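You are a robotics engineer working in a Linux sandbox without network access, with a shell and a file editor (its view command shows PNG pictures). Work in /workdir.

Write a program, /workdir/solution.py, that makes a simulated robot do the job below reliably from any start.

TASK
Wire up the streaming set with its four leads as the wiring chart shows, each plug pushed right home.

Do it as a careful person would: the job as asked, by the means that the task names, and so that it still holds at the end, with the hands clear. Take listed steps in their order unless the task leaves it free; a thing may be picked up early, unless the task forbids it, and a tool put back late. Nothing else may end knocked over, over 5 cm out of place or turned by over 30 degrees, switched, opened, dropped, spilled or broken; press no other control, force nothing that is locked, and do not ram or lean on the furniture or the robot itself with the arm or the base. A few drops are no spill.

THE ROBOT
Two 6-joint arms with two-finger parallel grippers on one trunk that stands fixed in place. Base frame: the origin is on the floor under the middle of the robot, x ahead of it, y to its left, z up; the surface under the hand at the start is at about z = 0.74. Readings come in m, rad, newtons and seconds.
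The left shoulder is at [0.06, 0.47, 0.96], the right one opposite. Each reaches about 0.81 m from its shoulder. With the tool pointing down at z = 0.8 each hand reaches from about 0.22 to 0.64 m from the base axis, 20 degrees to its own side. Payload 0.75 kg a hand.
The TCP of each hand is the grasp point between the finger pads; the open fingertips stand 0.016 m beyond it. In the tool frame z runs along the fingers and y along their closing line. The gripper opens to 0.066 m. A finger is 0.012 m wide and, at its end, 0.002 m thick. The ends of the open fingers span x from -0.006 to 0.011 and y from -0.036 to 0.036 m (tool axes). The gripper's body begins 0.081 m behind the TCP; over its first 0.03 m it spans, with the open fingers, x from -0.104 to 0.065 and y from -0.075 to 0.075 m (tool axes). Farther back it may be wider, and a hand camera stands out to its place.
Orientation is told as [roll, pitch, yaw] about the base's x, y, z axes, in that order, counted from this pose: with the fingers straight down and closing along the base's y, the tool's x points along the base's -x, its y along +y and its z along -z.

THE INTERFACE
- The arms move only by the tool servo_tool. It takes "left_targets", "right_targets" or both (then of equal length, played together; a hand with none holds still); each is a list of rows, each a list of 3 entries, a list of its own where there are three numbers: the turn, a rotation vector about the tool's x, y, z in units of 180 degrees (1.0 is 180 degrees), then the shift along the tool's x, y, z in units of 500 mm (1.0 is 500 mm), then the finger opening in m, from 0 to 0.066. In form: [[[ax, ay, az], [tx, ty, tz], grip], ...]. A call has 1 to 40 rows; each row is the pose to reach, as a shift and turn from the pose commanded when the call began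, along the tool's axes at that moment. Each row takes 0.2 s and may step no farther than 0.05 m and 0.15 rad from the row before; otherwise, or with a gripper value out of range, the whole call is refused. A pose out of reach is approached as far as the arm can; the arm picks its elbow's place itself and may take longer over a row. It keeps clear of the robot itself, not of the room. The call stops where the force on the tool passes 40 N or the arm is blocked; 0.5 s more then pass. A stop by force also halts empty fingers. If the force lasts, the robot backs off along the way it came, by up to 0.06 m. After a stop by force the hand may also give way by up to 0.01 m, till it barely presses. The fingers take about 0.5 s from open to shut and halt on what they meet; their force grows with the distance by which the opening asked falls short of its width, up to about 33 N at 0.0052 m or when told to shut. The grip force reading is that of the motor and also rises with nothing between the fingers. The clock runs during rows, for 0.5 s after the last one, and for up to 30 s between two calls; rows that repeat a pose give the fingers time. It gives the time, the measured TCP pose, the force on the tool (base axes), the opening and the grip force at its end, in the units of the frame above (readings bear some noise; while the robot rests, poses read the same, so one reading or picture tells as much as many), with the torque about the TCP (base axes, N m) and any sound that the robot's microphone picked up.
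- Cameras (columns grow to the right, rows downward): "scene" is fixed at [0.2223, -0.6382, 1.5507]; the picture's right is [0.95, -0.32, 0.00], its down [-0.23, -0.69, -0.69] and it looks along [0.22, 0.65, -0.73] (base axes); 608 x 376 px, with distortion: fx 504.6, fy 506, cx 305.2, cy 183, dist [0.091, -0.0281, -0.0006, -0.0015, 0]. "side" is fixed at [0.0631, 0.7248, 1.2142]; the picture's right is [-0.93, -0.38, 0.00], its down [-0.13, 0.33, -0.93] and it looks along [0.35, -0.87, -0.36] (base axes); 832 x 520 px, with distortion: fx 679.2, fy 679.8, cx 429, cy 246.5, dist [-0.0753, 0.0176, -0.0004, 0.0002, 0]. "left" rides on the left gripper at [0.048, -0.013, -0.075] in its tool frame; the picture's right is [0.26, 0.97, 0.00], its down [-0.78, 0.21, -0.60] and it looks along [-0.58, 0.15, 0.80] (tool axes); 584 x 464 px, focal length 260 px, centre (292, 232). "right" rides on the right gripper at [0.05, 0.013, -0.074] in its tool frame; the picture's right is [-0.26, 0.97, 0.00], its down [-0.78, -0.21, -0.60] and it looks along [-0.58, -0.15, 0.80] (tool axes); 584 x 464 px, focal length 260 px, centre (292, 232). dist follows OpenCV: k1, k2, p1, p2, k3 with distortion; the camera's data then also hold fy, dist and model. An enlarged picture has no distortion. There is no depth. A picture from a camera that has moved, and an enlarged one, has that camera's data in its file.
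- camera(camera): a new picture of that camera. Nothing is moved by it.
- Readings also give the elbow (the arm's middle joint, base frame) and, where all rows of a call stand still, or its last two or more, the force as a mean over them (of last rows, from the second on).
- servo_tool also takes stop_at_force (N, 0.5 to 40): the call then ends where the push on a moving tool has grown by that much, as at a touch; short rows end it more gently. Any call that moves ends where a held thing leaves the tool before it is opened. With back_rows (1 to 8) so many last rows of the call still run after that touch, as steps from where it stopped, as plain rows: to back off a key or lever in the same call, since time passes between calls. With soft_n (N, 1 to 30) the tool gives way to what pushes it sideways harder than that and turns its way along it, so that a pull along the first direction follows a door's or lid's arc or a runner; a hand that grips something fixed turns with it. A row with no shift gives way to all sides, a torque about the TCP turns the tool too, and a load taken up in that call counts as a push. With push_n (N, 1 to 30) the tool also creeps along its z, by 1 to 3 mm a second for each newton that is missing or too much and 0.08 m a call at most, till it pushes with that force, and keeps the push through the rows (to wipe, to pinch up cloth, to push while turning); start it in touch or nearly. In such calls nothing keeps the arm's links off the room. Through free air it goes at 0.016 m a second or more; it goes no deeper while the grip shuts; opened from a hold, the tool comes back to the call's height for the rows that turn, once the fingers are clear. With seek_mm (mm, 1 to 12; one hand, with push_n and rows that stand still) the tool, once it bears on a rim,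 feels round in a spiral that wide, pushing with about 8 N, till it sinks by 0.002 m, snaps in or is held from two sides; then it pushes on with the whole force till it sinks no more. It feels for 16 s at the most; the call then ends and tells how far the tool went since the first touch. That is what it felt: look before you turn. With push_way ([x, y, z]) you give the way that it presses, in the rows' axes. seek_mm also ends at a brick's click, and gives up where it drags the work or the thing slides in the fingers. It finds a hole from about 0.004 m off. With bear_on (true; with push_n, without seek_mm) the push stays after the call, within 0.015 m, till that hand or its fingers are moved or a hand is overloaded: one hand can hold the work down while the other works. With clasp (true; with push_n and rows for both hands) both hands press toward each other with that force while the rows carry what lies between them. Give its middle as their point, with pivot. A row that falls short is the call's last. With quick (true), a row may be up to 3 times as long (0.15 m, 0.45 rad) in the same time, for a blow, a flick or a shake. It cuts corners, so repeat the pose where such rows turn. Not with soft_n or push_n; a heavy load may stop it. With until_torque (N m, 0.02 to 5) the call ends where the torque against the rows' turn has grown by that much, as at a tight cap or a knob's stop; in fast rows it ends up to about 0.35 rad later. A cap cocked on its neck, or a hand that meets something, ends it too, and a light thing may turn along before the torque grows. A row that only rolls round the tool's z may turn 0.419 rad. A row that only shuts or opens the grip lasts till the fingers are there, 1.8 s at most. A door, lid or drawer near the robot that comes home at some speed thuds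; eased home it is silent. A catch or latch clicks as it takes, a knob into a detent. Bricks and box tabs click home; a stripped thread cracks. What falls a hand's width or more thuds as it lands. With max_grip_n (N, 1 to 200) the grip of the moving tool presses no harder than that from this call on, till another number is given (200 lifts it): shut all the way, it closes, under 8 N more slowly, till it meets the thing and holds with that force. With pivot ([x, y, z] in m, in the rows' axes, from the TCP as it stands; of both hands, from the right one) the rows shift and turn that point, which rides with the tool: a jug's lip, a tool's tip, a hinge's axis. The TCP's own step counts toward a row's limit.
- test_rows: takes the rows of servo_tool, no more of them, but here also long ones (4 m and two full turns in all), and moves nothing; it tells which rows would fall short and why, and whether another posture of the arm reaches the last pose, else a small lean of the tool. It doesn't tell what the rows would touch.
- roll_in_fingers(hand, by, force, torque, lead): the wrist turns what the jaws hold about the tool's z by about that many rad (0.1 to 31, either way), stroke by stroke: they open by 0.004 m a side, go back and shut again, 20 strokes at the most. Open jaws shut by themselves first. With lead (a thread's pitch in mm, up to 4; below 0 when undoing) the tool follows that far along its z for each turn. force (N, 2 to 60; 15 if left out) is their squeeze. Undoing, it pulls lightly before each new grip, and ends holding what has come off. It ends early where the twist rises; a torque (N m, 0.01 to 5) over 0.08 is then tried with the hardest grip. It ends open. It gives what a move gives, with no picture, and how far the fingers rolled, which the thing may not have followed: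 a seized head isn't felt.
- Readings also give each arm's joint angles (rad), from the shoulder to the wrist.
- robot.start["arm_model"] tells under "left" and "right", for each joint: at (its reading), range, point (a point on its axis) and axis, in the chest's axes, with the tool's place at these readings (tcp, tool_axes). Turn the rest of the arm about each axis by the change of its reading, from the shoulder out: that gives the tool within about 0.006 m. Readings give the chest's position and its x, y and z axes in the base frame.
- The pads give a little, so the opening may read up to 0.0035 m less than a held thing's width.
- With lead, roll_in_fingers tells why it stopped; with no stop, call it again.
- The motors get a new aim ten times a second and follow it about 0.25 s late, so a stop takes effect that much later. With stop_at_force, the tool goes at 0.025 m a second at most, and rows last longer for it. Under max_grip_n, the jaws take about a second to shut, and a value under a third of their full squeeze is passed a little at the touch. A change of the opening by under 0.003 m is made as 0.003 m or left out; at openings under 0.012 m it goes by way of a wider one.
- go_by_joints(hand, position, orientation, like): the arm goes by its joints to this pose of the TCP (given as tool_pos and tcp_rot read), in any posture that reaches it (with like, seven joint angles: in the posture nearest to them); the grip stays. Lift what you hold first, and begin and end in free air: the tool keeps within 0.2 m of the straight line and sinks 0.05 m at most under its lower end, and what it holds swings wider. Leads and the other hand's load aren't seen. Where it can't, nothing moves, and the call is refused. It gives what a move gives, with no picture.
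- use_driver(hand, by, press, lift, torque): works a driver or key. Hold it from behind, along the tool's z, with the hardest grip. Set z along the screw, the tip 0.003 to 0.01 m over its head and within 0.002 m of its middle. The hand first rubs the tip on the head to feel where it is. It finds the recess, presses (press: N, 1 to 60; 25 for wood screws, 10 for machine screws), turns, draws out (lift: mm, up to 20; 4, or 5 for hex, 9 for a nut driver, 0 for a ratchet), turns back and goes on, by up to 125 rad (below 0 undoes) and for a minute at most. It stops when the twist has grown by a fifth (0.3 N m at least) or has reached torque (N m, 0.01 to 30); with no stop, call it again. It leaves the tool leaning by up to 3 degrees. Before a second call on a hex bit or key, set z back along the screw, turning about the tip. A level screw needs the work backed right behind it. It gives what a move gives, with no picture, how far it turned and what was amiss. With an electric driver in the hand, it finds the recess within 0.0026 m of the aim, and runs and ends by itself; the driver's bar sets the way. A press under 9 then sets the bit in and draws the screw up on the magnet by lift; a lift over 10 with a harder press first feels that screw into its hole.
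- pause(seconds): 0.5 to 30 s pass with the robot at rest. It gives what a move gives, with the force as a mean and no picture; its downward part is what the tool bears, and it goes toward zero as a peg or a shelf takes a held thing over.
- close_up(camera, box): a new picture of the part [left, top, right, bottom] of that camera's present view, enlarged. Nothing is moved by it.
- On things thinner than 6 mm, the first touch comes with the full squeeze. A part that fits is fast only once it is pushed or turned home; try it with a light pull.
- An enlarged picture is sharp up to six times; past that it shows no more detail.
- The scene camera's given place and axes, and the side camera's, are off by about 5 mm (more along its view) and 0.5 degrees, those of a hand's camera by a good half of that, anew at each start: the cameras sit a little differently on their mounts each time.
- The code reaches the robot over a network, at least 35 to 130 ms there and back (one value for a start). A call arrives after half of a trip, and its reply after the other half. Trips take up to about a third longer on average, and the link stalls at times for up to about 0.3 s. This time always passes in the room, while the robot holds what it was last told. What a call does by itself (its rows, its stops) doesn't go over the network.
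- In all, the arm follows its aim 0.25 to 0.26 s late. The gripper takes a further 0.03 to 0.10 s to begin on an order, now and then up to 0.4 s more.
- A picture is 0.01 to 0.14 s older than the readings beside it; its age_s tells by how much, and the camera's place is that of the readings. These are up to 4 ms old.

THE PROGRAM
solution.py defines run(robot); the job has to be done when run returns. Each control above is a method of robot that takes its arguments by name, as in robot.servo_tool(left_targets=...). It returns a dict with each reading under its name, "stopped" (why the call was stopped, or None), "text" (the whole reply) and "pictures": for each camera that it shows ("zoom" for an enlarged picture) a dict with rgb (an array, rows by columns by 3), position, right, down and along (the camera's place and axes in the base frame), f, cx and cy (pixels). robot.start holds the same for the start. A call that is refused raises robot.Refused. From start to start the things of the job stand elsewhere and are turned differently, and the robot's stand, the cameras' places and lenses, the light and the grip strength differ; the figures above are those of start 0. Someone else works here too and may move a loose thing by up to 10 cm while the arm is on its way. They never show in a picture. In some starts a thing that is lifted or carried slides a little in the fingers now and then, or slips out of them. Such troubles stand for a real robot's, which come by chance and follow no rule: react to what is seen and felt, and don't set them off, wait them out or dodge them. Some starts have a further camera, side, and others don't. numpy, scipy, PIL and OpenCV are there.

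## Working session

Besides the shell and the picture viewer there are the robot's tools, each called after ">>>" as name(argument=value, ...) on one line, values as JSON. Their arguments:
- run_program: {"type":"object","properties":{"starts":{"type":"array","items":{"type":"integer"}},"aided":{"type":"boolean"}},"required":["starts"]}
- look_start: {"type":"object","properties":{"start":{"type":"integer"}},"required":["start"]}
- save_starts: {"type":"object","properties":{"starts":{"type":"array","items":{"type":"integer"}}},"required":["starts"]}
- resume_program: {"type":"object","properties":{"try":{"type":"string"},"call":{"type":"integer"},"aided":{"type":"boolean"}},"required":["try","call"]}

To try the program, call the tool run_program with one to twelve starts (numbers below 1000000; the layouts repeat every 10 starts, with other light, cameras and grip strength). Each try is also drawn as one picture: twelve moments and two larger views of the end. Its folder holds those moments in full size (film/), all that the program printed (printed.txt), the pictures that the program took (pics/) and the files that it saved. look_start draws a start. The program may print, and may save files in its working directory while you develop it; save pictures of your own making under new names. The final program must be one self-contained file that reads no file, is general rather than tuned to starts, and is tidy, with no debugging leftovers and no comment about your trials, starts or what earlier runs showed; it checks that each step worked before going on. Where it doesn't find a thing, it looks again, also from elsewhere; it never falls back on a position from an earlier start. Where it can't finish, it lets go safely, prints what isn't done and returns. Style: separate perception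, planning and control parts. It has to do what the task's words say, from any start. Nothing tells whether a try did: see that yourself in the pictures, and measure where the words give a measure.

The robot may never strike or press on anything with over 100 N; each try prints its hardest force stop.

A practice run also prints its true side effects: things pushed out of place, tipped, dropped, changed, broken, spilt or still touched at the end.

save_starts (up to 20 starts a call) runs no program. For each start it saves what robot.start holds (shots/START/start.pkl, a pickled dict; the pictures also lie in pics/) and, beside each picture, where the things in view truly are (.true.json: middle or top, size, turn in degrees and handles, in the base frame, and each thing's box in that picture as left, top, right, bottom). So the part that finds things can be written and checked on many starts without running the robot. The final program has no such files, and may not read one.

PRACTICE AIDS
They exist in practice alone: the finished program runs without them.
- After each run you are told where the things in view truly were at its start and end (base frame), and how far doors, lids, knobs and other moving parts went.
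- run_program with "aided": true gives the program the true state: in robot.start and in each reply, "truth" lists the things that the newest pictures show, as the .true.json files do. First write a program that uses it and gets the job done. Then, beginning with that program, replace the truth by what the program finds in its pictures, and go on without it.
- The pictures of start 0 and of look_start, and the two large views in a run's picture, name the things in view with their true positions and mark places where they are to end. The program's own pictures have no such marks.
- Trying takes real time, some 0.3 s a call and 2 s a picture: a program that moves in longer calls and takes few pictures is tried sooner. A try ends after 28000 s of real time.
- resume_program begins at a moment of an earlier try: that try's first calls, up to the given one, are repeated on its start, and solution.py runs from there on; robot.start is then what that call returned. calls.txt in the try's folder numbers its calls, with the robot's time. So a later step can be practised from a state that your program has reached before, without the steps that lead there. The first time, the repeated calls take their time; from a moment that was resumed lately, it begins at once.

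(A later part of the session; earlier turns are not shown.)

```bash
cd /workdir; cat src/c_plan.py
```

```text
# ======================================================================================================
# Planning
# ======================================================================================================

Grasp = namedtuple("Grasp", "hand pose opening width")
Job = namedtuple("Job", "plug grasp socket place")
PITCHES = np.array([27, 22, 32, 17, 12]) * DEG
MORE_PITCHES = np.array([40, 0, -15, -30]) * DEG
FINGER_POINTS = finger_points(0.0)
PALM_POINTS = np.array([(x, y, -0.081) for x in np.linspace(-0.104, 0.065, 12) for y in np.linspace(-0.075, 0.075, 11)])
CORD = 4.5 * MM


def hand_at(x, y, z, pitch=0.0, yaw=0.0):
    """A hand's pose, with its fingers leaning forward from straight down by the pitch."""
    return frame((x, y, z), pitch=-pitch, yaw=yaw) @ FINGERS_DOWN


def backed(pose, distance):
    """A hand's pose, drawn back along its fingers."""
    return pose @ frame((0, 0, -distance))


def grasp_pose(kind, behind, pitch):
    """The hand's pose in a plug's frame, with the finger ends so far behind its front and just off its underside."""
    height = 0.8 * MM + FINGER_END * abs(np.sin(pitch)) - KINDS[kind].height / 2
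    return backed(hand_at(-behind, 0, height, pitch), FINGER_TIP)


class Obstacles:
    """What the fingers must keep clear of: table, set, loose plugs, seated plugs with their taut ends, and cords."""

    def __init__(self, plugs=(), sockets=(), cords=NO_CORDS):
        self.cords = cords
        self.blocks = [(np.eye(4), (0, box.right, TABLE), (box.depth, box.left, box.top)) for box in BOXES]
        self.blocks.append((np.eye(4), (BOARD_FRONT, BOARD_RIGHT, TABLE), (BOXES[0].depth, BOARD_LEFT, BOARD_TOP)))
        self.blocks.append((np.eye(4), (-1, -1, -1), (1, 1, TABLE - 2 * MM)))
        for socket in sockets:
            end = -KINDS[socket.kind].length - GUARD
            self.blocks.append((inv(seat_of(socket)), (end - 25 * MM, -5 * MM, -10 * MM), (end, 5 * MM, 3 * MM)))
        for plug in [*plugs, *map(plug_in_seat, sockets)]:
            size = KINDS[plug.kind]
            half = np.array([size.width, size.height]) / 2
            self.blocks.append((inv(plug.pose), (-size.length - GUARD, *-half), (size.tongue, *half)))

    def admit(self, pose, opening):
        """Whether fingers with this opening can come in along their length to this pose, catching no cord."""
        x, y, z = apply(inv(pose), self.cords).T
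        if ((abs(x) < FINGER_END + MM) & (abs(y) < opening / 2 + 2 * MM) & (z < FINGER_TIP + 3 * MM)).sum() > 3:
            return False
        points = np.r_[FINGER_POINTS + np.sign(FINGER_POINTS) * [0, opening / 2, 0], PALM_POINTS]
        points = np.vstack([apply(backed(pose, distance), points) for distance in (0, 0.02, 0.04)])
        for inward, low, high in self.blocks:
            local = apply(inward, points)
            if ((local > np.array(low) - MM) & (local < np.array(high) + MM)).all(axis=1).any():
                return False
        return True


class Bench:
    """What is known of the job: the loose plugs, the cords round them, and how far each socket's plug is in."""

    def __init__(self):
        self.loose = []
        self.surveys = []
        self.stand_offs = {}
        self.snapped = set()
        self.used_spots = []
        self.setbacks = Counter()   # for each socket, the jobs that failed
        self.pushes = Counter()     # for each socket, the pushes after the first
        self.fumbles = Counter()    # for each lead, the grasps that failed in a row
        self.surprises = Counter()  # for each lead, the plans given up since anything was last touched

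    @property
    def empty(self):
        return [socket for socket in SOCKETS if socket.wired and socket not in self.stand_offs]

    @property
    def short(self):
        """The sockets whose plugs are in but not home, and worth another push."""
        return [socket for socket in self.stand_offs if not self.is_home(socket) and self.pushes[socket] < 4]

    @property
    def missing(self):
        return len(self.empty) - len(self.loose)

    def is_home(self, socket):
        return self.stand_offs.get(socket, np.inf) < (0.6 * MM if socket in self.snapped else 0.1 * MM)

    def others(self, plug):
        return [other for other in self.loose if not same_plug(plug, other)]

    def cords_round(self, plug):
        return next((cords for surveyed, cords in reversed(self.surveys) if same_plug(plug, surveyed)), NO_CORDS)

    def obstacles_round(self, plug):
        return Obstacles(self.others(plug), self.stand_offs, self.cords_round(plug))

    def list_loose(self, plugs):
        """Of these sightings, keep the best, and no more of each lead than it has sockets left."""
        wanted, self.loose = Counter(socket.kind for socket in self.empty), []
        for plug in distinct(plugs):
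            if wanted[plug.kind] > 0:
                wanted[plug.kind] -= 1
                self.loose.append(plug)


def fit_to_push(hand, socket, held):
    """Whether a plug that sits like this in the fingers can be pushed home in this socket."""
    size, pose = KINDS[socket.kind], seat_of(socket) @ inv(held)
    x, _, z = apply(inv(held), [0, 0, FINGER_TIP])
    firm = x > 4 * MM - size.length and z < 0.8 * MM
    return firm and Obstacles().admit(pose, size.width) and hand.ease(pose) > 1


def way_out(plug, pose, cords):
    """The level shift by which a plug, held with this pose, is drawn back far enough to rise past the cords."""
    size = KINDS[plug.kind]
    pinch, front = apply(pose, [0, 0, FINGER_TIP])[0], size.tongue + 5 * MM
    x, y, z = apply(inv(plug.pose), cords).T
    over = np.sort(x[(pinch < x) & (x < front) & (abs(y) < size.width / 2 + 3 * MM) & (z > size.height / 4)])
    return unit(plug.pose[:3, 0] * (1, 1, 0)) * (over[3] - front - 5 * MM if len(over) > 3 else 0)


def ease_of_taking(hand, plug, pose, cords):
    """How easily the hand comes in to this pose on a plug and draws the plug out; 1 is just enough."""
    goal = plug.pose @ pose
    return min(map(hand.ease, (backed(goal, 0.06), goal, shifted(goal, *way_out(plug, pose, cords)))))


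def still_suits(grasp, plug, cords):
    """Whether a planned grasp does for the plug as it was seen from near, among these cords."""
    clear = Obstacles(cords=cords).admit(plug.pose @ grasp.pose, grasp.opening - 3 * MM)
    return clear and ease_of_taking(grasp.hand, plug, grasp.pose, cords) > 0.7


def possible_grasps(hands, plug, obstacles, holds, pitches):
    """The ways to take a plug, best first. A hold is a distance behind its front with the width there."""
    for (behind, width), room, pitch in itertools.product(holds, (14 * MM, 8 * MM), pitches):
        pose = grasp_pose(plug.kind, behind, pitch)
        able = [hand for hand in hands if ease_of_taking(hand, plug, pose, obstacles.cords) > 1]
        if able and obstacles.admit(plug.pose @ pose, width + room):
            yield from (Grasp(hand, pose, width + room, width) for hand in able)


def grasp_for(hands, plug, socket, obstacles):
    """A grasp by which a hand can both take this plug and push it into this socket, or None."""
    size = KINDS[plug.kind]
    hands = sorted(hands, key=lambda hand: -hand.ease(seat_of(socket) @ grasp_pose(plug.kind, 0, PITCHES[0])))
    for grasp in possible_grasps(hands, plug, obstacles, [(size.length / 2, size.width)], PITCHES):
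        if grasp.hand.ease(seat_of(socket) @ grasp.pose) > 1.25:
            return grasp
    return None


def overlook(hand, plug):
    """A pose from which this hand's camera looks steeply down on a plug, or None."""
    x, y, z = middle_of(plug)
    poses = (hand_at(x + ahead, y, z + 0.106, pitch * DEG, turn * heading(plug.pose))
             for ahead, pitch, turn in itertools.product((0.02, 0, -0.02), (5, 15), (0.5, 0)))
    return next((pose for pose in poses if hand.ease(pose) > 1), None)


def viewpoint(hand, socket):
    """A pose from which this hand's camera sees a socket from near; it may be out of reach."""
    poses = [hand_at(-0.055, socket.y + hand.side * aside, 0.055, pitch) for aside in (0, 0.02) for pitch in PITCHES]
    return max(poses, key=lambda pose: min(hand.ease(pose), 2))


def nearness(distance, close, far):
    return float(np.clip((far - abs(distance)) / (far - close), 0, 1))


def free_places(plug, bench):
    """Spots in front of the set where a plug could be laid down, best first. Spots used before come last."""
    def distance(points, spot):
        return np.linalg.norm((np.reshape(points, (-1, 2)) - spot) * (0.5, 1), axis=1).min(initial=1)

    def cost(spot):
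        crowd = 3 * nearness(distance(others, spot), 0.02, 0.04) + 2 * nearness(distance(cords, spot), 0.01, 0.025)
        shade = sum(nearness(spot[1] - socket.y, 0.015, 0.04) for socket in bench.stand_offs)
        stale = sum(nearness(np.linalg.norm(old - spot), 0.01, 0.04) for old in bench.used_spots)
        return crowd + shade + stale + np.linalg.norm(middle_of(plug)[:2] - spot) / 0.08

    others, cords = [middle_of(other)[:2] for other in bench.others(plug)], bench.cords_round(plug)[:, :2]
    return sorted(itertools.product((-0.075, -0.1, -0.125, -0.15), np.arange(-0.3, 0.3, 0.015)), key=cost)[:90]


def plan_move(hands, plug, socket, bench):
    """A job that lays an awkward plug where it can be taken for its socket, even if its cord turns it back."""
    size, obstacles = KINDS[plug.kind], bench.obstacles_round(plug)
    holds = [(size.length / 2, size.width), (size.length - 5 * MM, size.width)]
    holds += [(size.length + GUARD + along * MM, CORD) for along in (6, 16, 26)]
    holds = np.roll(holds, -bench.fumbles[plug.kind], axis=0)
    grasps = list(itertools.islice(possible_grasps(hands, plug, obstacles, holds, [*PITCHES, *MORE_PITCHES]), 18))
    spots = free_places(plug, bench) if grasps else []
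    natural = np.clip(heading(plug.pose), -50 * DEG, 50 * DEG)
    for turns, spot in itertools.product(([0, natural - 0.3, natural + 0.3], [0, natural], [0]), spots):
        laid = [plug._replace(pose=lying(plug.kind, *spot, turn)) for turn in turns]
        if all(grasp_for(hands, there, socket, obstacles) for there in laid):
            for turn, grasp in itertools.product((natural / 2, 0, natural, 0.5, -0.5), grasps):
                there = plug._replace(pose=lying(plug.kind, *spot, turn))
                reached = ease_of_taking(grasp.hand, there, grasp.pose, NO_CORDS) > 1
                if reached and obstacles.admit(there.pose @ grasp.pose, grasp.opening):
                    return Job(plug, grasp, socket, there.pose)
    return None


def job_for(hands, plug, socket, bench):
    """A job that takes this plug to its socket or, if that can't be or keeps failing, to a better place."""
    grasp = grasp_for(hands, plug, socket, bench.obstacles_round(plug))
    direct = grasp and Job(plug, grasp, socket, None)
    if direct and bench.fumbles[plug.kind] < 2:
        return direct
    return plan_move(hands, plug, socket, bench) or direct


def plan_job(hands, bench):
    """The first job of the order in which plugged-in leads lie least in the way of the loose plugs."""
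    loose, sockets = bench.loose, [socket for socket in bench.empty if bench.setbacks[socket] < 8]
    pairs = [(i, socket) for i, plug in enumerate(loose) for socket in sockets if socket.kind == plug.kind]
    grasps = {(i, socket): grasp_for(hands, loose[i], socket, Obstacles()) for i, socket in pairs}
    ys = [middle_of(plug)[1] for plug in loose]

    @functools.lru_cache(None)
    def cost(pair, done):
        """What this job and the best order of the others cost, once some are done."""
        (i, socket), taken, used = pair, {i for i, _ in done}, {socket for _, socket in done}
        rest = [(j, other) for j, other in pairs if j not in taken | {i} and other not in used | {socket}]
        own = 2.0 * (grasps[pair] is None) + abs(ys[i] - socket.y) / 0.25
        own += sum(nearness(ys[i] - other.y, 0.015, 0.045) for other in used | set(bench.stand_offs))
        own += sum(0.25 for j in {j for j, _ in rest} if (ys[j] - ys[i]) * (ys[j] - socket.y) < 0)
        own += sum(0.4 for j, other in rest if other.kind == socket.kind and (ys[j] - ys[i]) * (other.y - socket.y) < 0)
        return own + min((cost(other, done | {pair}) for other in rest), default=0)

    def first_cost(pair):
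        idle = grasps[pair] is None or not grasps[pair].hand.active
        trouble = 0.6 * bench.setbacks[pair[1]] + 0.06 * bench.surprises[pair[1].kind] ** 2
        return cost(pair, frozenset()) + trouble + 0.1 * idle

    jobs = (job_for(hands, loose[i], socket, bench) for i, socket in sorted(pairs, key=first_cost))
    return next(filter(None, jobs), None)
```

```bash
cd /workdir; cat src/a_base.py
```

```text
"""Wire up the streaming set: pick up each plug and push it home in the socket that the chart gives it.

Each hand first learns from its own camera where it truly is relative to the set. All poses are then
4x4 matrices in the set's frame: x into the boxes, y to the left, z up, the origin in the OUT socket.
A plug's frame lies in the middle of its body's front, with x toward the tongue.
"""
import functools
import itertools
from collections import Counter, namedtuple

import cv2
import numpy as np

MM = 1e-3
DEG = np.pi / 180
inv = np.linalg.inv


# ======================================================================================================
# Geometry
# ======================================================================================================

def twist(step):
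    """A pose from a shift and a rotation vector."""
    pose = np.eye(4)
    pose[:3, :3] = cv2.Rodrigues(np.array(step[3:], float))[0]
    pose[:3, 3] = step[:3]
    return pose


def untwist(pose):
    turn = pose[:3, :3]
    sine = np.array([turn[2, 1] - turn[1, 2], turn[0, 2] - turn[2, 0], turn[1, 0] - turn[0, 1]]) / 2
    return np.r_[pose[:3, 3], unit(sine) * np.arctan2(np.linalg.norm(sine), (np.trace(turn) - 1) / 2)]


def frame(xyz=(0, 0, 0), roll=0.0, pitch=0.0, yaw=0.0):
    """A pose from a place and from turns about the fixed x, y and z axes."""
    return twist([*xyz, 0, 0, yaw]) @ twist([0, 0, 0, 0, pitch, 0]) @ twist([0, 0, 0, roll, 0, 0])


def from_axes(axes, place):
    left, _, right = np.linalg.svd(np.transpose(axes))
    pose = frame(place)
    pose[:3, :3] = left @ right
    return pose


def heading(pose):
    return np.arctan2(pose[1, 0], pose[0, 0])


def shifted(pose, x=0.0, y=0.0, z=0.0):
    moved = pose.copy()
    moved[:3, 3] += (x, y, z)
    return moved


def between(start, end, share):
    pose = start @ twist([0, 0, 0, *share * untwist(inv(start) @ end)[3:]])
    pose[:3, 3] = start[:3, 3] + share * (end[:3, 3] - start[:3, 3])
    return pose


def steps_between(start, end, stride, turn):
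    step = untwist(inv(start) @ end)
    return int(max(np.linalg.norm(step[:3]) / stride, np.linalg.norm(step[3:]) / turn)) + 1


def adjoint(pose):
    """The matrix that takes a small twist from a pose's own frame to the outer frame."""
    turn = pose[:3, :3]
    return np.block([[turn, np.cross(pose[:3, 3], turn.T).T], [np.zeros((3, 3)), turn]])


def apply(pose, points):
    return np.asarray(points) @ pose[:3, :3].T + pose[:3, 3]


def unit(vectors):
    return vectors / (np.linalg.norm(vectors, axis=-1, keepdims=True) + 1e-15)


def spread(shift, turn):
    """Six standard deviations from millimetres and degrees, each one number or three."""
    return np.r_[np.broadcast_to(shift, 3) * MM, np.broadcast_to(turn, 3) * DEG]


FINGERS_DOWN = np.diag([-1.0, 1.0, -1.0, 1.0])


class Kinematics:
    """An arm's six joints, as the robot describes them."""

    def __init__(self, start, side):
        model = start["arm_model"][side]
        self.used = np.flatnonzero(np.linalg.norm(model["axis"], axis=1) > 0.5)
        chest = from_axes(start["chest axes"], start["chest position"])
        self.tool = chest @ from_axes(model["tool_axes"], model["tcp"])
        self.axes = unit(np.array(model["axis"])[self.used] @ chest[:3, :3].T)
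        self.points = apply(chest, np.array(model["point"])[self.used])
        self.zero = np.array(model["at"])[self.used]
        self.limits = np.array(model["range"])[self.used]

    def forward(self, joints):
        """The tool's pose, and its shift and turn (base axes) for a radian of each joint."""
        moved, axes, points = np.eye(4), [], []
        for axis, point, angle in zip(self.axes, self.points, joints - self.zero):
            axes.append(moved[:3, :3] @ axis)
            points.append(apply(moved, point))
            turn = twist([0, 0, 0, *axis * angle])
            turn[:3, 3] = point - turn[:3, :3] @ point
            moved = moved @ turn
        pose = moved @ self.tool
        return pose, np.c_[np.cross(axes, pose[:3, 3] - np.array(points)), axes].T

    def solve(self, target, joints):
        """Joint angles for a tool pose, and whether they reach it."""
        for _ in range(25):
            pose, jacobian = self.forward(joints)
            error = np.r_[target[:3, 3] - pose[:3, 3], untwist(target @ inv(pose))[3:]]
            if abs(error).max() < 1e-5:
                return joints, True
            damping = 1e-6 + 0.01 * error @ error
            step = np.linalg.solve(jacobian.T @ jacobian + damping * np.eye(6), jacobian.T @ error)
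            joints = np.clip(joints + step / max(1.0, abs(step).max() / 0.4), *self.limits.T)
        return joints, False

    def ease(self, joints):
        """How far the arm is from a joint's end, a straight elbow and a straight wrist; 1 is just enough."""
        return min(abs(self.limits.T - joints).min() / 0.055, joints[2] / 0.35, joints[4] / 0.25)


# ======================================================================================================
# The things: the set, its chart, the plugs and the fingers
# ======================================================================================================

Kind = namedtuple("Kind", "length width height radius tongue opening")
KINDS = {
    "video": Kind(32 * MM, 20 * MM, 11 * MM, 2.4 * MM, 8.8 * MM, (15.4 * MM, 5.9 * MM)),
    "network": Kind(28 * MM, 15 * MM, 13 * MM, 2.4 * MM, 13.5 * MM, (13.2 * MM, 9.3 * MM)),
    "sound": Kind(29.3 * MM, 10 * MM, 10 * MM, 2.0 * MM, 13.6 * MM, (4.3 * MM, 4.3 * MM)),
    "usb": Kind(30 * MM, 16 * MM, 9.5 * MM, 2.4 * MM, 8.6 * MM, (13.5 * MM, 5.9 * MM)),
}

Socket = namedtuple("Socket", "name kind y wired")
SOCKETS = [
    Socket("console VIDEO", "video", 159 * MM, True),
    Socket("console NET", "network", 109 * MM, True),
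    Socket("capture IN", "video", 40 * MM, True),
    Socket("capture OUT", "video", 0.0, False),
    Socket("capture SOUND", "sound", -38 * MM, True),
    Socket("capture USB", "usb", -76 * MM, True),
    Socket("computer NET", "network", -136 * MM, True),
    Socket("computer USB", "usb", -176 * MM, True),
    Socket("computer LINE", "sound", -214 * MM, True),
    Socket("computer MIC", "sound", -252 * MM, False),
]
PLATE = (26.1 * MM, 17.2 * MM)

Box = namedtuple("Box", "left right top depth front_shade top_shade")
BOXES = [
    Box(263.4 * MM, 74.1 * MM, 37.5 * MM, 171.7 * MM, 0.55, 0.85),
    Box(60.8 * MM, -97.5 * MM, 22.1 * MM, 93.4 * MM, 0.15, 0.18),
    Box(-112.1 * MM, -275.5 * MM, 33.6 * MM, 148.7 * MM, 0.30, 0.40),
]
BOARD_LEFT, BOARD_RIGHT, BOARD_FRONT, BOARD_TOP = 273.5 * MM, -285.3 * MM, 2.7 * MM, -17.5 * MM
TABLE = -46.8 * MM
PLATE_SHADE, HOLE_SHADE, WOOD_SHADE, TABLE_SHADE = 0.45, 0.15, 0.3, 0.6


def box_of(socket):
    return next(box for box in BOXES if box.right < socket.y < box.left)


def seat_of(socket):
    """The pose of a plug that is home in this socket."""
    return frame((0, socket.y, 0))


def set_edges():
    """Points on the set's edges: place, way along the edge, way to its lighter side, and two flags."""
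    rows = []

    def line(a, b, lighter, count, signed=True, socket=False):
        a, b = np.array(a), np.array(b)
        for s in (np.arange(count) + 1) / (count + 1):
            rows.append([*(a + s * (b - a)), *unit(b - a), *lighter, signed, socket])

    def rectangle(y, width, height, inside):
        for side in (-1, 1):
            z, edge = side * height / 2, y + side * width / 2
            line((0, y - width / 2, z), (0, y + width / 2, z), (0, 0, -side * inside), 6, socket=True)
            line((0, edge, -height / 2), (0, edge, height / 2), (0, -side * inside, 0), 4, socket=True)

    for socket in SOCKETS:
        rectangle(socket.y, *PLATE, np.sign(PLATE_SHADE - box_of(socket).front_shade))
        width, height = KINDS[socket.kind].opening
        if socket.kind == "sound":
            for c, s in circle(8):
                rows.append([0, socket.y + c * width / 2, s * width / 2, 0, -s, c, 0, c, s, True, True])
        else:
            rectangle(socket.y, width, height, -1)
    for box in BOXES:
        line((0, box.left, box.top), (0, box.right, box.top), (0, 0, 1), 12)
        line((box.depth, box.left, box.top), (box.depth, box.right, box.top), (0, 0, 1), 12, signed=False)
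        for y in (box.left, box.right):
            line((0, y, box.top), (box.depth, y, box.top), (0, 1, 0), 5, signed=False)
    line((0, BOXES[0].left, BOARD_TOP), (0, BOXES[0].right, BOARD_TOP), (0, 0, 1), 20)
    line((BOARD_FRONT, BOARD_LEFT, TABLE), (BOARD_FRONT, BOARD_RIGHT, TABLE), (0, 0, -1), 80)
    rows = np.array(rows, float)
    return rows[:, 0:3], rows[:, 3:6], rows[:, 6:9], rows[:, 9] > 0, rows[:, 10] > 0


def set_surface():
    """Points on the set and on the table before it, with their rough shade and whether they are wood."""
    rows = []

    def patch(xs, ys, zs, shade, wood=False):
        rows.extend([x, y, z, np.log(shade), wood] for x in xs for y in ys for z in zs)

    for box in BOXES:
        ys = np.linspace(box.right + 4 * MM, box.left - 4 * MM, 16)
        patch([0], ys, [BOARD_TOP + 4 * MM, box.top - 3 * MM], box.front_shade)
        patch([4 * MM, box.depth - 6 * MM], ys, [box.top], box.top_shade)
    both = np.array([-MM, MM])
    for socket in SOCKETS:
        patch([0], socket.y + both, 0.5 * both, HOLE_SHADE)
        patch([0], socket.y + 10 * both, [0, *5 * both], PLATE_SHADE)
        patch([0], socket.y + 19 * both, [0, *5 * both], box_of(socket).front_shade)
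    ys = np.linspace(BOARD_RIGHT + 4 * MM, BOARD_LEFT - 4 * MM, 45)
    patch([BOARD_FRONT], ys, [BOARD_TOP - 5 * MM, TABLE + 5 * MM], WOOD_SHADE, wood=True)
    patch([-7 * MM, -20 * MM], ys, [TABLE], TABLE_SHADE)
    for y in (BOARD_LEFT + 35 * MM, BOARD_RIGHT - 35 * MM):
        patch([0, 10 * MM, 20 * MM], y + 5 * both, [TABLE], TABLE_SHADE)
    rows = np.array(rows, float)
    return rows[:, :3], rows[:, 3:]


def circle(count):
    turn = np.arange(count) * 2 * np.pi / count
    return np.c_[np.cos(turn), np.sin(turn)]


def plug_hulls(kind):
    """The coloured parts of a plug, its body and its cord guard, as the corners of convex solids."""
    size = KINDS[kind]

    def rings(*stations):
        return np.vstack([np.c_[np.full(24, x), radius * circle(24)] for x, radius in stations])

    quarter = circle(12)[:4]
    if kind == "sound":
        body = rings((0, size.width / 2), *[-size.length, size.width / 2] + size.radius * (quarter - 1) * [-1, 1])
    else:
        corner = np.array([[c * flat, s * flat, up] for c, s in quarter for flat, up in quarter])
        corner = np.array([size.length, size.width, size.height]) / 2 + size.radius * (corner - 1)
        body = np.vstack([corner * s for s in itertools.product((-1, 1), repeat=3)]) - [size.length / 2, 0, 0]
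    return body, rings((-size.length, 3.9 * MM), (-size.length - GUARD, 2.7 * MM))


def finger_hulls(gap):
    """Both fingers' blades, then their roots, in the tool's frame."""
    blade = [(4.8, 0.1, 16), (-4.8, 0.1, 16), (4.8, 2.1, 16), (-4.8, 2.1, 16), (-28.6, 7.1, -53.4),
             (15.5, 5.4, -37), (15.6, 22.7, -34), (-26.6, 7.5, -58), (-30, 25.5, -58)]
    profile = [(22.5, -57), (25.5, -52), (25, -48), (23.2, -45), (20.2, -43.3), (13.3, -72), (-20, -72)]
    root = [(x, y, z) for x, z in profile for y in (0.1 * (16 - z), 25.5)] + [(-20, 6.6, -50)]
    return [(MM * np.array(part) + [0, gap / 2, 0]) * [1, side, 1] for part in (blade, root) for side in (-1, 1)]


def finger_points(gap):
    """Points all over both fingers' blades, in the tool's frame."""
    points = []
    for blade in finger_hulls(gap)[:2]:
        end, root = blade[:4], blade[[5, 4, 6, 8]]
        for up, across, out in itertools.product(np.linspace(0, 1, 14), np.linspace(0, 1, 5), (0, 0.5, 1)):
            points.append(np.outer([1 - out, out], [1 - across, across]).ravel() @ (end + up * (root - end)))
    return np.array(points)


GUARD = 10 * MM
FINGER_TIP = 16 * MM
FINGER_END = 4.8 * MM
WIDE_OPEN = 66 * MM
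EDGE_POINTS, EDGE_ALONG, EDGE_LIGHTER, EDGE_SIGNED, EDGE_OF_SOCKET = set_edges()
SURFACE_POINTS, SURFACE_LOOKS = set_surface()
HULLS = {kind: plug_hulls(kind) for kind in KINDS}
```

```bash
cd /workdir; cat src/b_vision.py
```

```text
# ======================================================================================================
# Perception
# ======================================================================================================

Fit = namedtuple("Fit", "pose share count information")
Plug = namedtuple("Plug", "kind pose share")


class View:
    """A picture, with its colour cast taken out and a mask of what stands in the way."""

    def __init__(self, picture, cast=1.0):
        self.rgb = picture["rgb"].astype(np.float32) / np.float32(cast)
        self.f = picture["f"]
        self.centre = np.array([picture["cx"], picture["cy"]]) - 0.5
        self.size = np.array(self.rgb.shape[1::-1])
        self.hidden = np.zeros(self.rgb.shape[:2], bool)
        r, g, b = np.moveaxis(cv2.GaussianBlur(self.rgb, (0, 0), 0.7), -1, 0)
        self.grey = (r + g + b) / 3
        red, yellow = (r - g) / (r + g + b + 30), (g - b) / (r + g + b + 30)
        self.tints = {
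            "video": (red - abs(yellow)) / 0.36,
            "network": (yellow - 0.9 * abs(red)) / 0.19,
            "sound": (-red + np.minimum(yellow, 0)) / 0.23,
            "usb": (-yellow - 3 * np.maximum(red, 0)) / 0.20,
        }
        self.coloured = np.max(list(self.tints.values()), axis=0) > 0.5
        self.foreign = {kind: grown(self.coloured & (tint < 0.1), 2) for kind, tint in self.tints.items()}

    def project(self, points):
        return points[..., :2] / np.maximum(points[..., 2:], 5 * MM) * self.f + self.centre

    def shows(self, pixels, mask=None):
        inside = ((pixels > 3) & (pixels < self.size - 4)).all(axis=-1)
        index = np.clip(pixels, 0, self.size - 1).astype(int)
        return inside & ~(self.hidden if mask is None else mask)[index[..., 1], index[..., 0]]

    def paint(self, hulls, pose, margin=0):
        """A mask of the pixels that these convex solids cover."""
        mask = np.zeros(self.grey.shape, np.uint8)
        for corners in hulls:
            pixels = np.clip(self.project(apply(pose, corners)), -2e4, 2e4).astype(np.float32)
            cv2.fillConvexPoly(mask, np.round(cv2.convexHull(pixels) * 8).astype(np.int32), 1, cv2.LINE_8, 3)
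        return grown(mask, margin)


def disc(radius):
    return cv2.getStructuringElement(cv2.MORPH_ELLIPSE, (2 * round(radius) + 1,) * 2)


def grown(mask, margin):
    return cv2.dilate(mask.astype(np.uint8), disc(margin)) > 0


def sample(image, pixels):
    if not pixels.size:
        return np.zeros(pixels.shape[:-1] + image.shape[2:])
    flat = pixels.reshape(-1, pixels.shape[-2], 2).astype(np.float32)
    values = cv2.remap(image, flat, None, cv2.INTER_LINEAR, borderMode=cv2.BORDER_REPLICATE)
    return values.reshape(pixels.shape[:-1] + image.shape[2:])


def camera_pose(picture):
    return from_axes([picture[axis] for axis in ("right", "down", "along")], picture["position"])


def colour_cast(picture):
    """The colour that grey things have in this camera."""
    rgb = picture["rgb"].reshape(-1, 3).astype(float)
    level = rgb.mean(axis=1, keepdims=True) + 1e-3
    return np.median((rgb / level)[(level[:, 0] > 50) & (level[:, 0] < 235)], axis=0)


def outline(view, hulls, pose):
    """Points on the joint outline of convex solids, with their pixels, outward normals and solids' numbers."""
    shapes = []
    for corners in hulls:
        pixels = view.project(apply(pose, corners)).astype(np.float32)
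        order = cv2.convexHull(pixels, returnPoints=False)[:, 0]
        shapes.append((corners[order], pixels[order], np.roll(pixels[order], -1, axis=0) - pixels[order]))
    result = []
    for number, (corners, _, sides) in enumerate(shapes):
        run = np.r_[0, np.cumsum(np.linalg.norm(sides, axis=1))]
        stations = np.arange(0, run[-1], max(2.5, run[-1] / 240))
        i = np.searchsorted(run, stations, "right") - 1
        share = ((stations - run[i]) / (run[i + 1] - run[i]))[:, None]
        points = corners[i] + share * (np.roll(corners, -1, axis=0)[i] - corners[i])
        pixels, keep = view.project(apply(pose, points)), np.ones(len(points), bool)
        for _, starts, ways in shapes[:number] + shapes[number + 1:]:
            keep &= ((pixels[:, None] - starts) * unit(ways[:, ::-1] * [1, -1])).sum(axis=2).max(axis=1) > 2
        result.append((points[keep], pixels[keep], unit(sides[i][keep, ::-1] * [1, -1]), np.full(keep.sum(), number)))
    return [np.concatenate(column) for column in zip(*result)]


def adjust(view, pose, points, pixels, across, prior, prior_cov, scale):
    """Robust least squares for a model's pose in the camera, from points that should lie on image lines."""
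    belief = inv(prior_cov)
    for _ in range(4):
        seen = apply(pose, points)
        error = ((view.project(seen) - pixels) * across).sum(axis=1)
        slope = np.c_[across, -(across * seen[:, :2]).sum(axis=1) / seen[:, 2]] * view.f / seen[:, 2:] @ pose[:3, :3]
        jacobian = np.c_[slope, np.cross(points, slope)]
        weighted = jacobian.T / (1 + (error / scale) ** 2) / max(scale, 1.0) ** 2
        information = weighted @ jacobian
        pull = weighted @ error + belief @ untwist(inv(prior) @ pose)
        pose = pose @ twist(np.linalg.solve(information + belief, -pull))
    return pose, error, information


def fit_fingers(view, gap, guess):
    """The tool's pose in its camera, from the outline of the dark fingers."""
    hulls = finger_hulls(gap)
    light = cv2.GaussianBlur(np.log(view.grey + 15), (0, 0), 1.0)
    points, _, outward, part = outline(view, hulls, guess)
    points, outward = apply(guess, points[part < 2][::2]), outward[part < 2][::2]
    grid = np.arange(-12, 13) * MM
    shifts = np.array(list(itertools.product(grid, grid, grid[::3])))
    scores = []
    for some in np.array_split(shifts, 12):
        pixels = view.project(points + some[:, None])
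        contrast = sample(light, pixels + 4 * outward) - sample(light, pixels - 4 * outward)
        scores.extend(np.clip(contrast, -1, 0.6).sum(axis=1))
    pose = shifted(guess, *shifts[np.argmax(scores)])
    for reach in (8, 4, 2, 2):
        points, pixels, outward, part = outline(view, hulls, pose)
        steps = np.arange(-reach, reach + 0.01, 0.5)
        slope = np.gradient(sample(view.grey, pixels[:, None] + steps[:, None] * outward[:, None]), axis=1)
        shown = (part < 2) & view.shows(pixels)
        good = shown & (slope.max(axis=1) > 2)
        found = pixels + steps[slope.argmax(axis=1)][:, None] * outward
        pose, error, information = adjust(view, pose, points[good], found[good], outward[good], guess,
                                          np.diag(spread(4, 0.15) ** 2), max(reach / 3, 1.0))
    count = (abs(error) < 1.5).sum()
    return Fit(pose, count / max(shown.sum(), 1), count, information)


def search_set(view, guess, cov):
    """The set's pose in the camera at which its light, dark and wooden parts best fit the picture."""
    smooth = cv2.GaussianBlur(view.rgb, (0, 0), 1.2)
    warmth = (smooth[..., 0] - smooth[..., 2]) / (smooth.sum(axis=2) + 60)
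    layers = np.dstack([np.log(smooth.mean(axis=2) + 15), warmth, ~view.hidden]).astype(np.float32)
    layers[[0, -1], :, 2] = layers[:, [0, -1], 2] = 0

    def score(steps):
        values = sample(layers, view.project(np.array([apply(guess @ twist(s), SURFACE_POINTS) for s in steps])))
        shown = values[..., 2:]
        count = shown.sum(axis=1, keepdims=True) + 1
        a, b = ((v - (v * shown).sum(axis=1, keepdims=True) / count) * shown for v in (values[..., :2], SURFACE_LOOKS))
        likeness = (a * b).sum(axis=1) / np.sqrt((a * a).sum(axis=1) * (b * b).sum(axis=1) + 1e-3)
        oddness = ((steps @ inv(cov)) * steps).sum(axis=1)
        return likeness.mean(axis=1) * (count[:, 0, 0] / len(SURFACE_POINTS)) ** 0.15 - 0.002 * oddness

    random = np.random.default_rng(0)
    steps = random.multivariate_normal(np.zeros(6), cov, 4000)
    scores = np.concatenate([score(some) for some in np.array_split(steps, 8)])
    for size in np.geomspace(1, 0.05, 20):
        best = np.argsort(-scores)[:int(10 + 90 * size)]
        steps, scores = steps[best], scores[best]
        young = steps[random.integers(len(steps), size=400)] + random.normal(size=(400, 6)) * size * spread(10, 2)
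        steps, scores = np.r_[steps, young], np.r_[scores, score(young)]
    return guess @ twist(steps[scores.argmax()])


def match_set_edges(view, pose, reach):
    """Which of the set's edge points are in view, which were found, their pixels and their normals."""
    covered = view.hidden | grown(view.coloured, 4)
    pixels = view.project(apply(pose, EDGE_POINTS))
    along = unit(view.project(apply(pose, EDGE_POINTS + 1e-4 * EDGE_ALONG)) - pixels)
    lighter = view.project(apply(pose, EDGE_POINTS + 1e-4 * EDGE_LIGHTER)) - pixels
    across = along[:, ::-1] * [-1, 1]
    across *= np.sign((lighter * across).sum(axis=1))[:, None]
    steps = np.arange(-round(reach) - 1.5, round(reach) + 1.51, 0.5)
    rays = pixels[:, None] + steps[:, None] * across[:, None]
    profile = sum(sample(view.grey, rays + a * along[:, None]) for a in (-1.5, 0, 1.5)) / 3
    slope = profile[:, 2:] - profile[:, :-2]
    slope = np.where(EDGE_SIGNED[:, None], slope, abs(slope))
    peak = slope[:, 1:-1].argmax(axis=1) + 1
    a, b, c = (slope[np.arange(len(peak)), peak + k] for k in (-1, 0, 1))
    offset = steps[1:-1][peak] + 0.5 * np.clip((a - c) / (2 * (a - 2 * b + c) - 1e-9), -1, 1)
    found = pixels + offset[:, None] * across
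    shown = view.shows(pixels, covered) & (apply(pose, EDGE_POINTS)[:, 2] > 0.02)
    return shown, shown & (b > 1.5) & (b >= a) & (b >= c) & view.shows(found, covered), found, across


def fit_set(view, pose, prior, cov, reaches=(3.0, 2.0, 1.0, 0.8, 0.8)):
    """The set's pose in the camera from its edges, sought within so many millimetres."""
    for reach in reaches:
        reach = max(reach * MM * view.f / abs(inv(pose)[0, 3]) * 0.8, 1.0)
        shown, good, found, across = match_set_edges(view, pose, reach)
        pose, error, information = adjust(view, pose, EDGE_POINTS[good], found[good], across[good], prior, cov,
                                          max(reach / 4, 0.4))
    count = (EDGE_OF_SOCKET[good] & (abs(error) < max(0.6, reach / 3))).sum()
    return Fit(pose, count / max((shown & EDGE_OF_SOCKET).sum(), 1), count, information)


def find_set(view, guess, cov):
    """Fit the set where only a rough guess is at hand. Its sockets look alike, so try their neighbours too."""
    rough = search_set(view, guess, cov)
    starts = [rough @ frame((0, y * MM, 0)) for y in range(-40, 41, 5)]
    return max((fit_set(view, start, guess, cov, (6, 4, 3, 2, 1, 1)) for start in starts), key=lambda fit: fit.count)


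def match_plug_outline(view, kind, pose, reach):
    """The outline points that were found, their pixels, their normals, and how many were in view."""
    points, pixels, outward, _ = outline(view, HULLS[kind], pose)
    shown = view.shows(pixels) & (points[:, 0] > -KINDS[kind].length - 0.99 * GUARD)
    crossed = shown & ~view.shows(pixels - outward, view.foreign[kind])
    steps = np.arange(-reach - 2, reach + 2.01, 0.5)
    rays = pixels[:, None] + steps[:, None] * outward[:, None]
    tint = sample(view.tints[kind], rays)
    leaves = (tint[:, 3:-4] >= 0.42) & (tint[:, 4:-3] < 0.42) & (tint[:, :-7] > 0.47) & (tint[:, 7:] < 0.37)
    nearest = np.where(leaves, abs(steps[3:-4]), np.inf).argmin(axis=1) + 3
    change = np.linalg.norm(np.gradient(sample(view.rgb, rays), axis=1), axis=2)
    change *= abs(np.arange(len(steps)) - nearest[:, None] - 0.5) < 4
    weight = np.maximum(change - 0.6 * change.max(axis=1, keepdims=True), 0) + 1e-9
    found = pixels + ((weight @ steps) / weight.sum(axis=1))[:, None] * outward
    good = shown & ~crossed & leaves.any(axis=1) & view.shows(found)
    return points[good], found[good], outward[good], shown.sum() - 0.7 * crossed.sum()


def fit_plug(view, kind, guess, deviations, reaches=(3.0, 1.5, 1.0, 0.6)):
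    """A plug's pose in the camera from its outline, sought within so many millimetres."""
    middle = frame((-KINDS[kind].length / 2, 0, 0))
    cov = adjoint(middle) @ np.diag(deviations ** 2) @ adjoint(middle).T
    per_mm = MM * view.f / np.linalg.norm((guess @ middle)[:3, 3])
    pose = guess
    for reach in reaches:
        reach = max(reach * per_mm, 1.5)
        points, pixels, outward, shown = match_plug_outline(view, kind, pose, reach)
        if len(points) < 10:
            return Fit(guess, 0.0, 0, None)
        pose, error, information = adjust(view, pose, points, pixels, outward, guess, cov, max(reach / 4, 0.6))
    count = (abs(error) < max(1.0, 0.3 * per_mm)).sum()
    return Fit(pose, count / shown, count, information)


def likeness_to_plug(view, kind, pose):
    """How well the lead's colour fills this outline and stops at it, from -1 to 1."""
    _, pixels, outward, _ = outline(view, HULLS[kind], pose)
    step = 1.8 * MM * view.f / np.linalg.norm(pose[:3, 3]) * outward
    inside, outside = (np.clip(sample(view.tints[kind], pixels + s) / 0.7, 0, 1) for s in (-step, step))
    return ((inside - outside) * view.shows(pixels)).sum() / max(len(pixels), 16)


def best_plug_fit(view, kind, poses, deviations):
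    """The fit from the first of these poses or, if that is poor, from the likeliest of them."""
    fits = [fit_plug(view, kind, poses[0], deviations)]
    if fits[0].share < 0.8:
        poses = sorted(poses, key=lambda pose: -likeness_to_plug(view, kind, pose))
        fits += [fit_plug(view, kind, pose, deviations) for pose in poses[:5]]
    return max(fits, key=lambda fit: fit.count)


def find_held_plug(view, kind, guess):
    """A plug between the fingers, where it may have slid and tipped."""
    middle = frame((-KINDS[kind].length / 2, 0, 0))
    slides = itertools.product(np.arange(-12, 13, 3) * MM, np.arange(-6, 4, 3) * MM, np.arange(-32, 33, 8) * DEG)
    poses = [guess @ middle @ frame((x, 0, z), pitch=pitch) @ inv(middle) for x, z, pitch in slides]
    return best_plug_fit(view, kind, [guess] + poses, spread((3, 1, 3), (2, 8, 2)))


def stand_off(view, camera, socket):
    """How far the plug in this socket stands off from home, or None if there is no plug."""
    seat = camera @ seat_of(socket)
    poses = [seat @ frame((-x, 0, 0), pitch=pitch * DEG)
             for x in np.arange(0, KINDS[socket.kind].tongue, 2 * MM) for pitch in (0, -8)]
    fit = best_plug_fit(view, socket.kind, poses, spread((3, 0.4, 0.4), (2, 4, 2)))
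    return -(inv(seat) @ fit.pose)[0, 3] if fit.share > 0.5 else None


MAP_CELL = 1.5 * MM
MAP_POINTS = np.dstack(np.broadcast_arrays(*np.ogrid[-0.33:0.03:MAP_CELL, -0.45:0.45:MAP_CELL], TABLE + 5 * MM))
AT_REST = spread((5, 5, 1.5), (2, 3, 10))
ANYHOW = spread(8, (3, 12, 10))


def posed(kind, middle, yaw, pitch=0.0):
    """The pose of a plug from its body's middle."""
    return frame(middle, pitch=pitch, yaw=yaw) @ frame((KINDS[kind].length / 2, 0, 0))


def lying(kind, x, y, yaw):
    return posed(kind, (x, y, TABLE + KINDS[kind].height / 2), yaw)


def middle_of(plug):
    return apply(plug.pose, [-KINDS[plug.kind].length / 2, 0, 0])


def plug_in_seat(socket, distance=0.0):
    """A plug in this socket that stands off from home by this distance."""
    return Plug(socket.kind, shifted(seat_of(socket), x=-distance), 1)


def settled(plug):
    """The plug as lying flat on the table or, if it is clearly propped up, as level from side to side."""
    x, y, z = middle_of(plug)
    if z - KINDS[plug.kind].height / 2 > TABLE + 3 * MM:
        return plug._replace(pose=posed(plug.kind, (x, y, z), heading(plug.pose), -np.arcsin(plug.pose[2, 0])))
    return plug._replace(pose=lying(plug.kind, x, y, heading(plug.pose)))


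def same_plug(one, other, camera=None):
    """Whether two sightings are of one plug. For those of one camera, the distance from it does not count."""
    apart = middle_of(one) - middle_of(other)
    if camera is not None:
        apart = np.cross(apart, unit(middle_of(one) - inv(camera)[:3, 3]))
    return one.kind == other.kind and np.linalg.norm(apart) < KINDS[one.kind].width


def distinct(plugs, camera=None):
    """These plugs, best first, without those that are second sightings."""
    kept = []
    for plug in sorted(plugs, key=lambda plug: -plug.share):
        if not any(same_plug(plug, other, camera) for other in kept):
            kept.append(plug)
    return kept


def has_cord(view, kind, pose):
    """Whether a cord runs on from the back of a plug with this pose, as far as the view can tell."""
    fan = [(-back * MM, side * back * MM, 0) for back in (6, 12, 18) for side in (-0.3, 0, 0.3)]
    pixels = view.project(apply(pose @ frame((-KINDS[kind].length - GUARD, 0, 0)), fan))
    return (sample(view.tints[kind], pixels) > 0.45).any() or not view.shows(pixels).all()


def in_full_view(view, camera, plug):
    axis = np.outer(np.linspace(-MM, -KINDS[plug.kind].length - GUARD / 2, 6), [1, 0, 0])
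    return view.shows(view.project(apply(camera @ plug.pose, axis))).all()


def fit_loose_plug(view, camera, kind, pose, deviations):
    fit = fit_plug(view, kind, camera @ pose, deviations, (4.0, 2.5, 1.5, 1.0, 0.6))
    share = min(fit.share, likeness_to_plug(view, kind, fit.pose) / 0.75)
    return settled(Plug(kind, inv(camera) @ fit.pose, share if has_cord(view, kind, fit.pose) else 0.7 * share))


def coloured_patches(view, camera):
    """Rough plugs at the places of the table that are hidden by a lead's colour, more widely than by a cord."""
    pixels = view.project(apply(camera, MAP_POINTS))
    shown = view.shows(pixels)
    for kind, size in KINDS.items():
        mask = ((sample(view.tints[kind], pixels) > 0.45) & shown).astype(np.uint8)
        mask = cv2.morphologyEx(mask, cv2.MORPH_OPEN, disc(0.3 * size.width / MAP_CELL))
        count, labels = cv2.connectedComponents(mask)
        for cells in (MAP_POINTS[labels == label] for label in range(1, count)):
            if 0.25 < len(cells) * MAP_CELL ** 2 / (size.length * size.width) < 5:
                yield Plug(kind, lying(kind, *cells.mean(axis=0)[:2], 0), 0)


def fit_patch(view, camera, patch):
    """The plug that makes this patch. It lies there, or is propped up somewhere along the line of sight."""
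    def best(poses, deviations):
        poses = [pose @ frame((along * MM, 0, 0)) for pose in poses for along in (-5, 0, 5)]
        poses.sort(key=lambda pose: -likeness_to_plug(view, patch.kind, camera @ pose))
        plugs = [fit_loose_plug(view, camera, patch.kind, pose, deviations) for pose in poses[:5]]
        return max(plugs, key=lambda plug: plug.share)

    middle = middle_of(patch)
    flat = best([posed(patch.kind, middle, yaw) for yaw in np.arange(0, 360, 15) * DEG], AT_REST)
    if flat.share > 0.9:
        return flat
    sight = inv(camera)[:3, 3] - middle
    places = middle + np.outer((10, 20, 30, 40), sight / sight[2]) * MM
    yaws = heading(flat.pose) + np.array([-12, 0, 12, 168, 180, 192]) * DEG
    pitches = np.array([-40, -20, 0, 20]) * DEG
    propped = best([posed(patch.kind, *pose) for pose in itertools.product(places, yaws, pitches)], ANYHOW)
    return propped if propped.share > max(flat.share + 0.08, 0.85) else flat


def find_plugs(view, camera, known):
    """The loose plugs in this view, best first; camera is the set's pose in the camera."""
    def credible(plug):
        x, y, _ = middle_of(plug)
        among_other_things = not BOARD_RIGHT - 0.06 < y < BOARD_LEFT + 0.06
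        loose = x < 0 and not any(same_plug(plug, plug_in_seat(socket)) for socket in SOCKETS)
        return loose and plug.share > (0.85 if among_other_things else 0.55) and in_full_view(view, camera, plug)

    plugs = [fit_loose_plug(view, camera, old.kind, old.pose, AT_REST)
             for old in known if in_full_view(view, camera, old)]
    for patch in coloured_patches(view, camera):
        if not any(plug.share > 0.85 and same_plug(plug, patch, camera) for plug in plugs):
            plugs.append(fit_patch(view, camera, patch))
    return distinct(filter(credible, plugs), camera)


CORD_GRID = np.mgrid[-0.11:0.11:2.5 * MM, -0.13:0.13:2.5 * MM, TABLE + 2 * MM:8 * MM:2 * MM].reshape(3, -1).T
NO_CORDS = np.zeros((0, 3))


def find_cords(sights, plug):
    """Points of the other cords and plugs round a loose plug, from two views and the set's pose in each.

    Such a point bears a lead's colour in the first view, and also in the second if that shows it.
    """
    end = -KINDS[plug.kind].length - GUARD
    tail = [(x, y * width, z * 3 * MM) for x, width in ((end, 3 * MM), (end - 0.06, 0.02)) for y, z in circle(8)]
    points = CORD_GRID + middle_of(plug) * (1, 1, 0)
    points = points[points[:, 0] < 0]
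    for number, (view, camera) in enumerate(sights):
        own = view.paint([*HULLS[plug.kind], np.array(tail)], camera @ plug.pose, 6)
        other = view.foreign[plug.kind] | grown(view.coloured & ~own, 2)
        pixels = view.project(apply(camera, points))
        points = points[view.shows(pixels, ~other) | (number > 0) & ~view.shows(pixels)]
    return points


class Calibration:
    """Where a hand truly is in the set's frame, learnt from its camera's sightings of the set.

    The unknowns are the set's pose in the base frame, an offset for each joint and one for the tool.
    """

    AHEAD = frame((0.5, 0.0, 0.79))
    PRIOR = np.r_[spread((25, 80, 15), (0.3, 0.3, 4)), np.array([1, 1, 1, 4, 4, 4]) * DEG, spread(1.5, 0.5)]
    SLOP = spread(0.5, 0.15)

    def __init__(self, chain):
        self.chain = chain
        self.values = np.zeros(18)
        self.cov = np.diag(self.PRIOR ** 2)
        self.sightings = []
        self.remainder = np.eye(4)

    def model(self, joints):
        """The hand's pose by the present values, and its twist in the set's frame for a change of each."""
        base = inv(self.AHEAD @ twist(self.values[:6]))
        tool, jacobian = self.chain.forward(joints + self.values[6:12])
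        pose = base @ tool @ twist(self.values[12:])
        return pose, np.c_[-np.eye(6), adjoint(base @ frame(tool[:3, 3])) @ jacobian, adjoint(pose)]

    def slop(self, pose):
        return adjoint(pose) @ np.diag(self.SLOP ** 2) @ adjoint(pose).T

    def from_base(self, pose):
        return inv(self.AHEAD @ twist(self.values[:6])) @ pose

    def pose(self, joints):
        return self.model(joints)[0] @ self.remainder

    def doubt(self, joints):
        pose, jacobian = self.model(joints)
        return jacobian @ self.cov @ jacobian.T + 2 * self.slop(pose)

    def solve(self, pose, joints):
        """The joints' readings at which the hand has this pose, and whether they reach it."""
        tool = self.AHEAD @ twist(self.values[:6]) @ pose @ inv(twist(self.values[12:]) @ self.remainder)
        joints, reached = self.chain.solve(tool, joints + self.values[6:12])
        return joints - self.values[6:12], reached

    def learn(self, joints, pose, information):
        """Take in a sighting, given as the pose that best suits both it and what was known before."""
        loose = information + inv(adjoint(pose) @ np.diag(spread(20, 8) ** 2) @ adjoint(pose).T)
        seen = twist(inv(loose) @ inv(self.doubt(joints)) @ untwist(pose @ inv(self.pose(joints)))) @ pose
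        self.sightings.append((joints, seen, inv(inv(loose) + self.slop(pose))))
        for _ in range(3):
            normal, pull = np.diag(self.PRIOR ** -2), -self.values / self.PRIOR ** 2
            for angles, measured, weight in self.sightings:
                expected, jacobian = self.model(angles)
                error = untwist(measured @ inv(expected))
                weighted = jacobian.T @ weight / max(1.0, np.sqrt(error @ weight @ error) / 4)
                normal, pull = normal + weighted @ jacobian, pull + weighted @ error
            self.cov = inv(normal)
            self.values = self.values + self.cov @ pull
        self.remainder = inv(self.model(joints)[0]) @ pose
```

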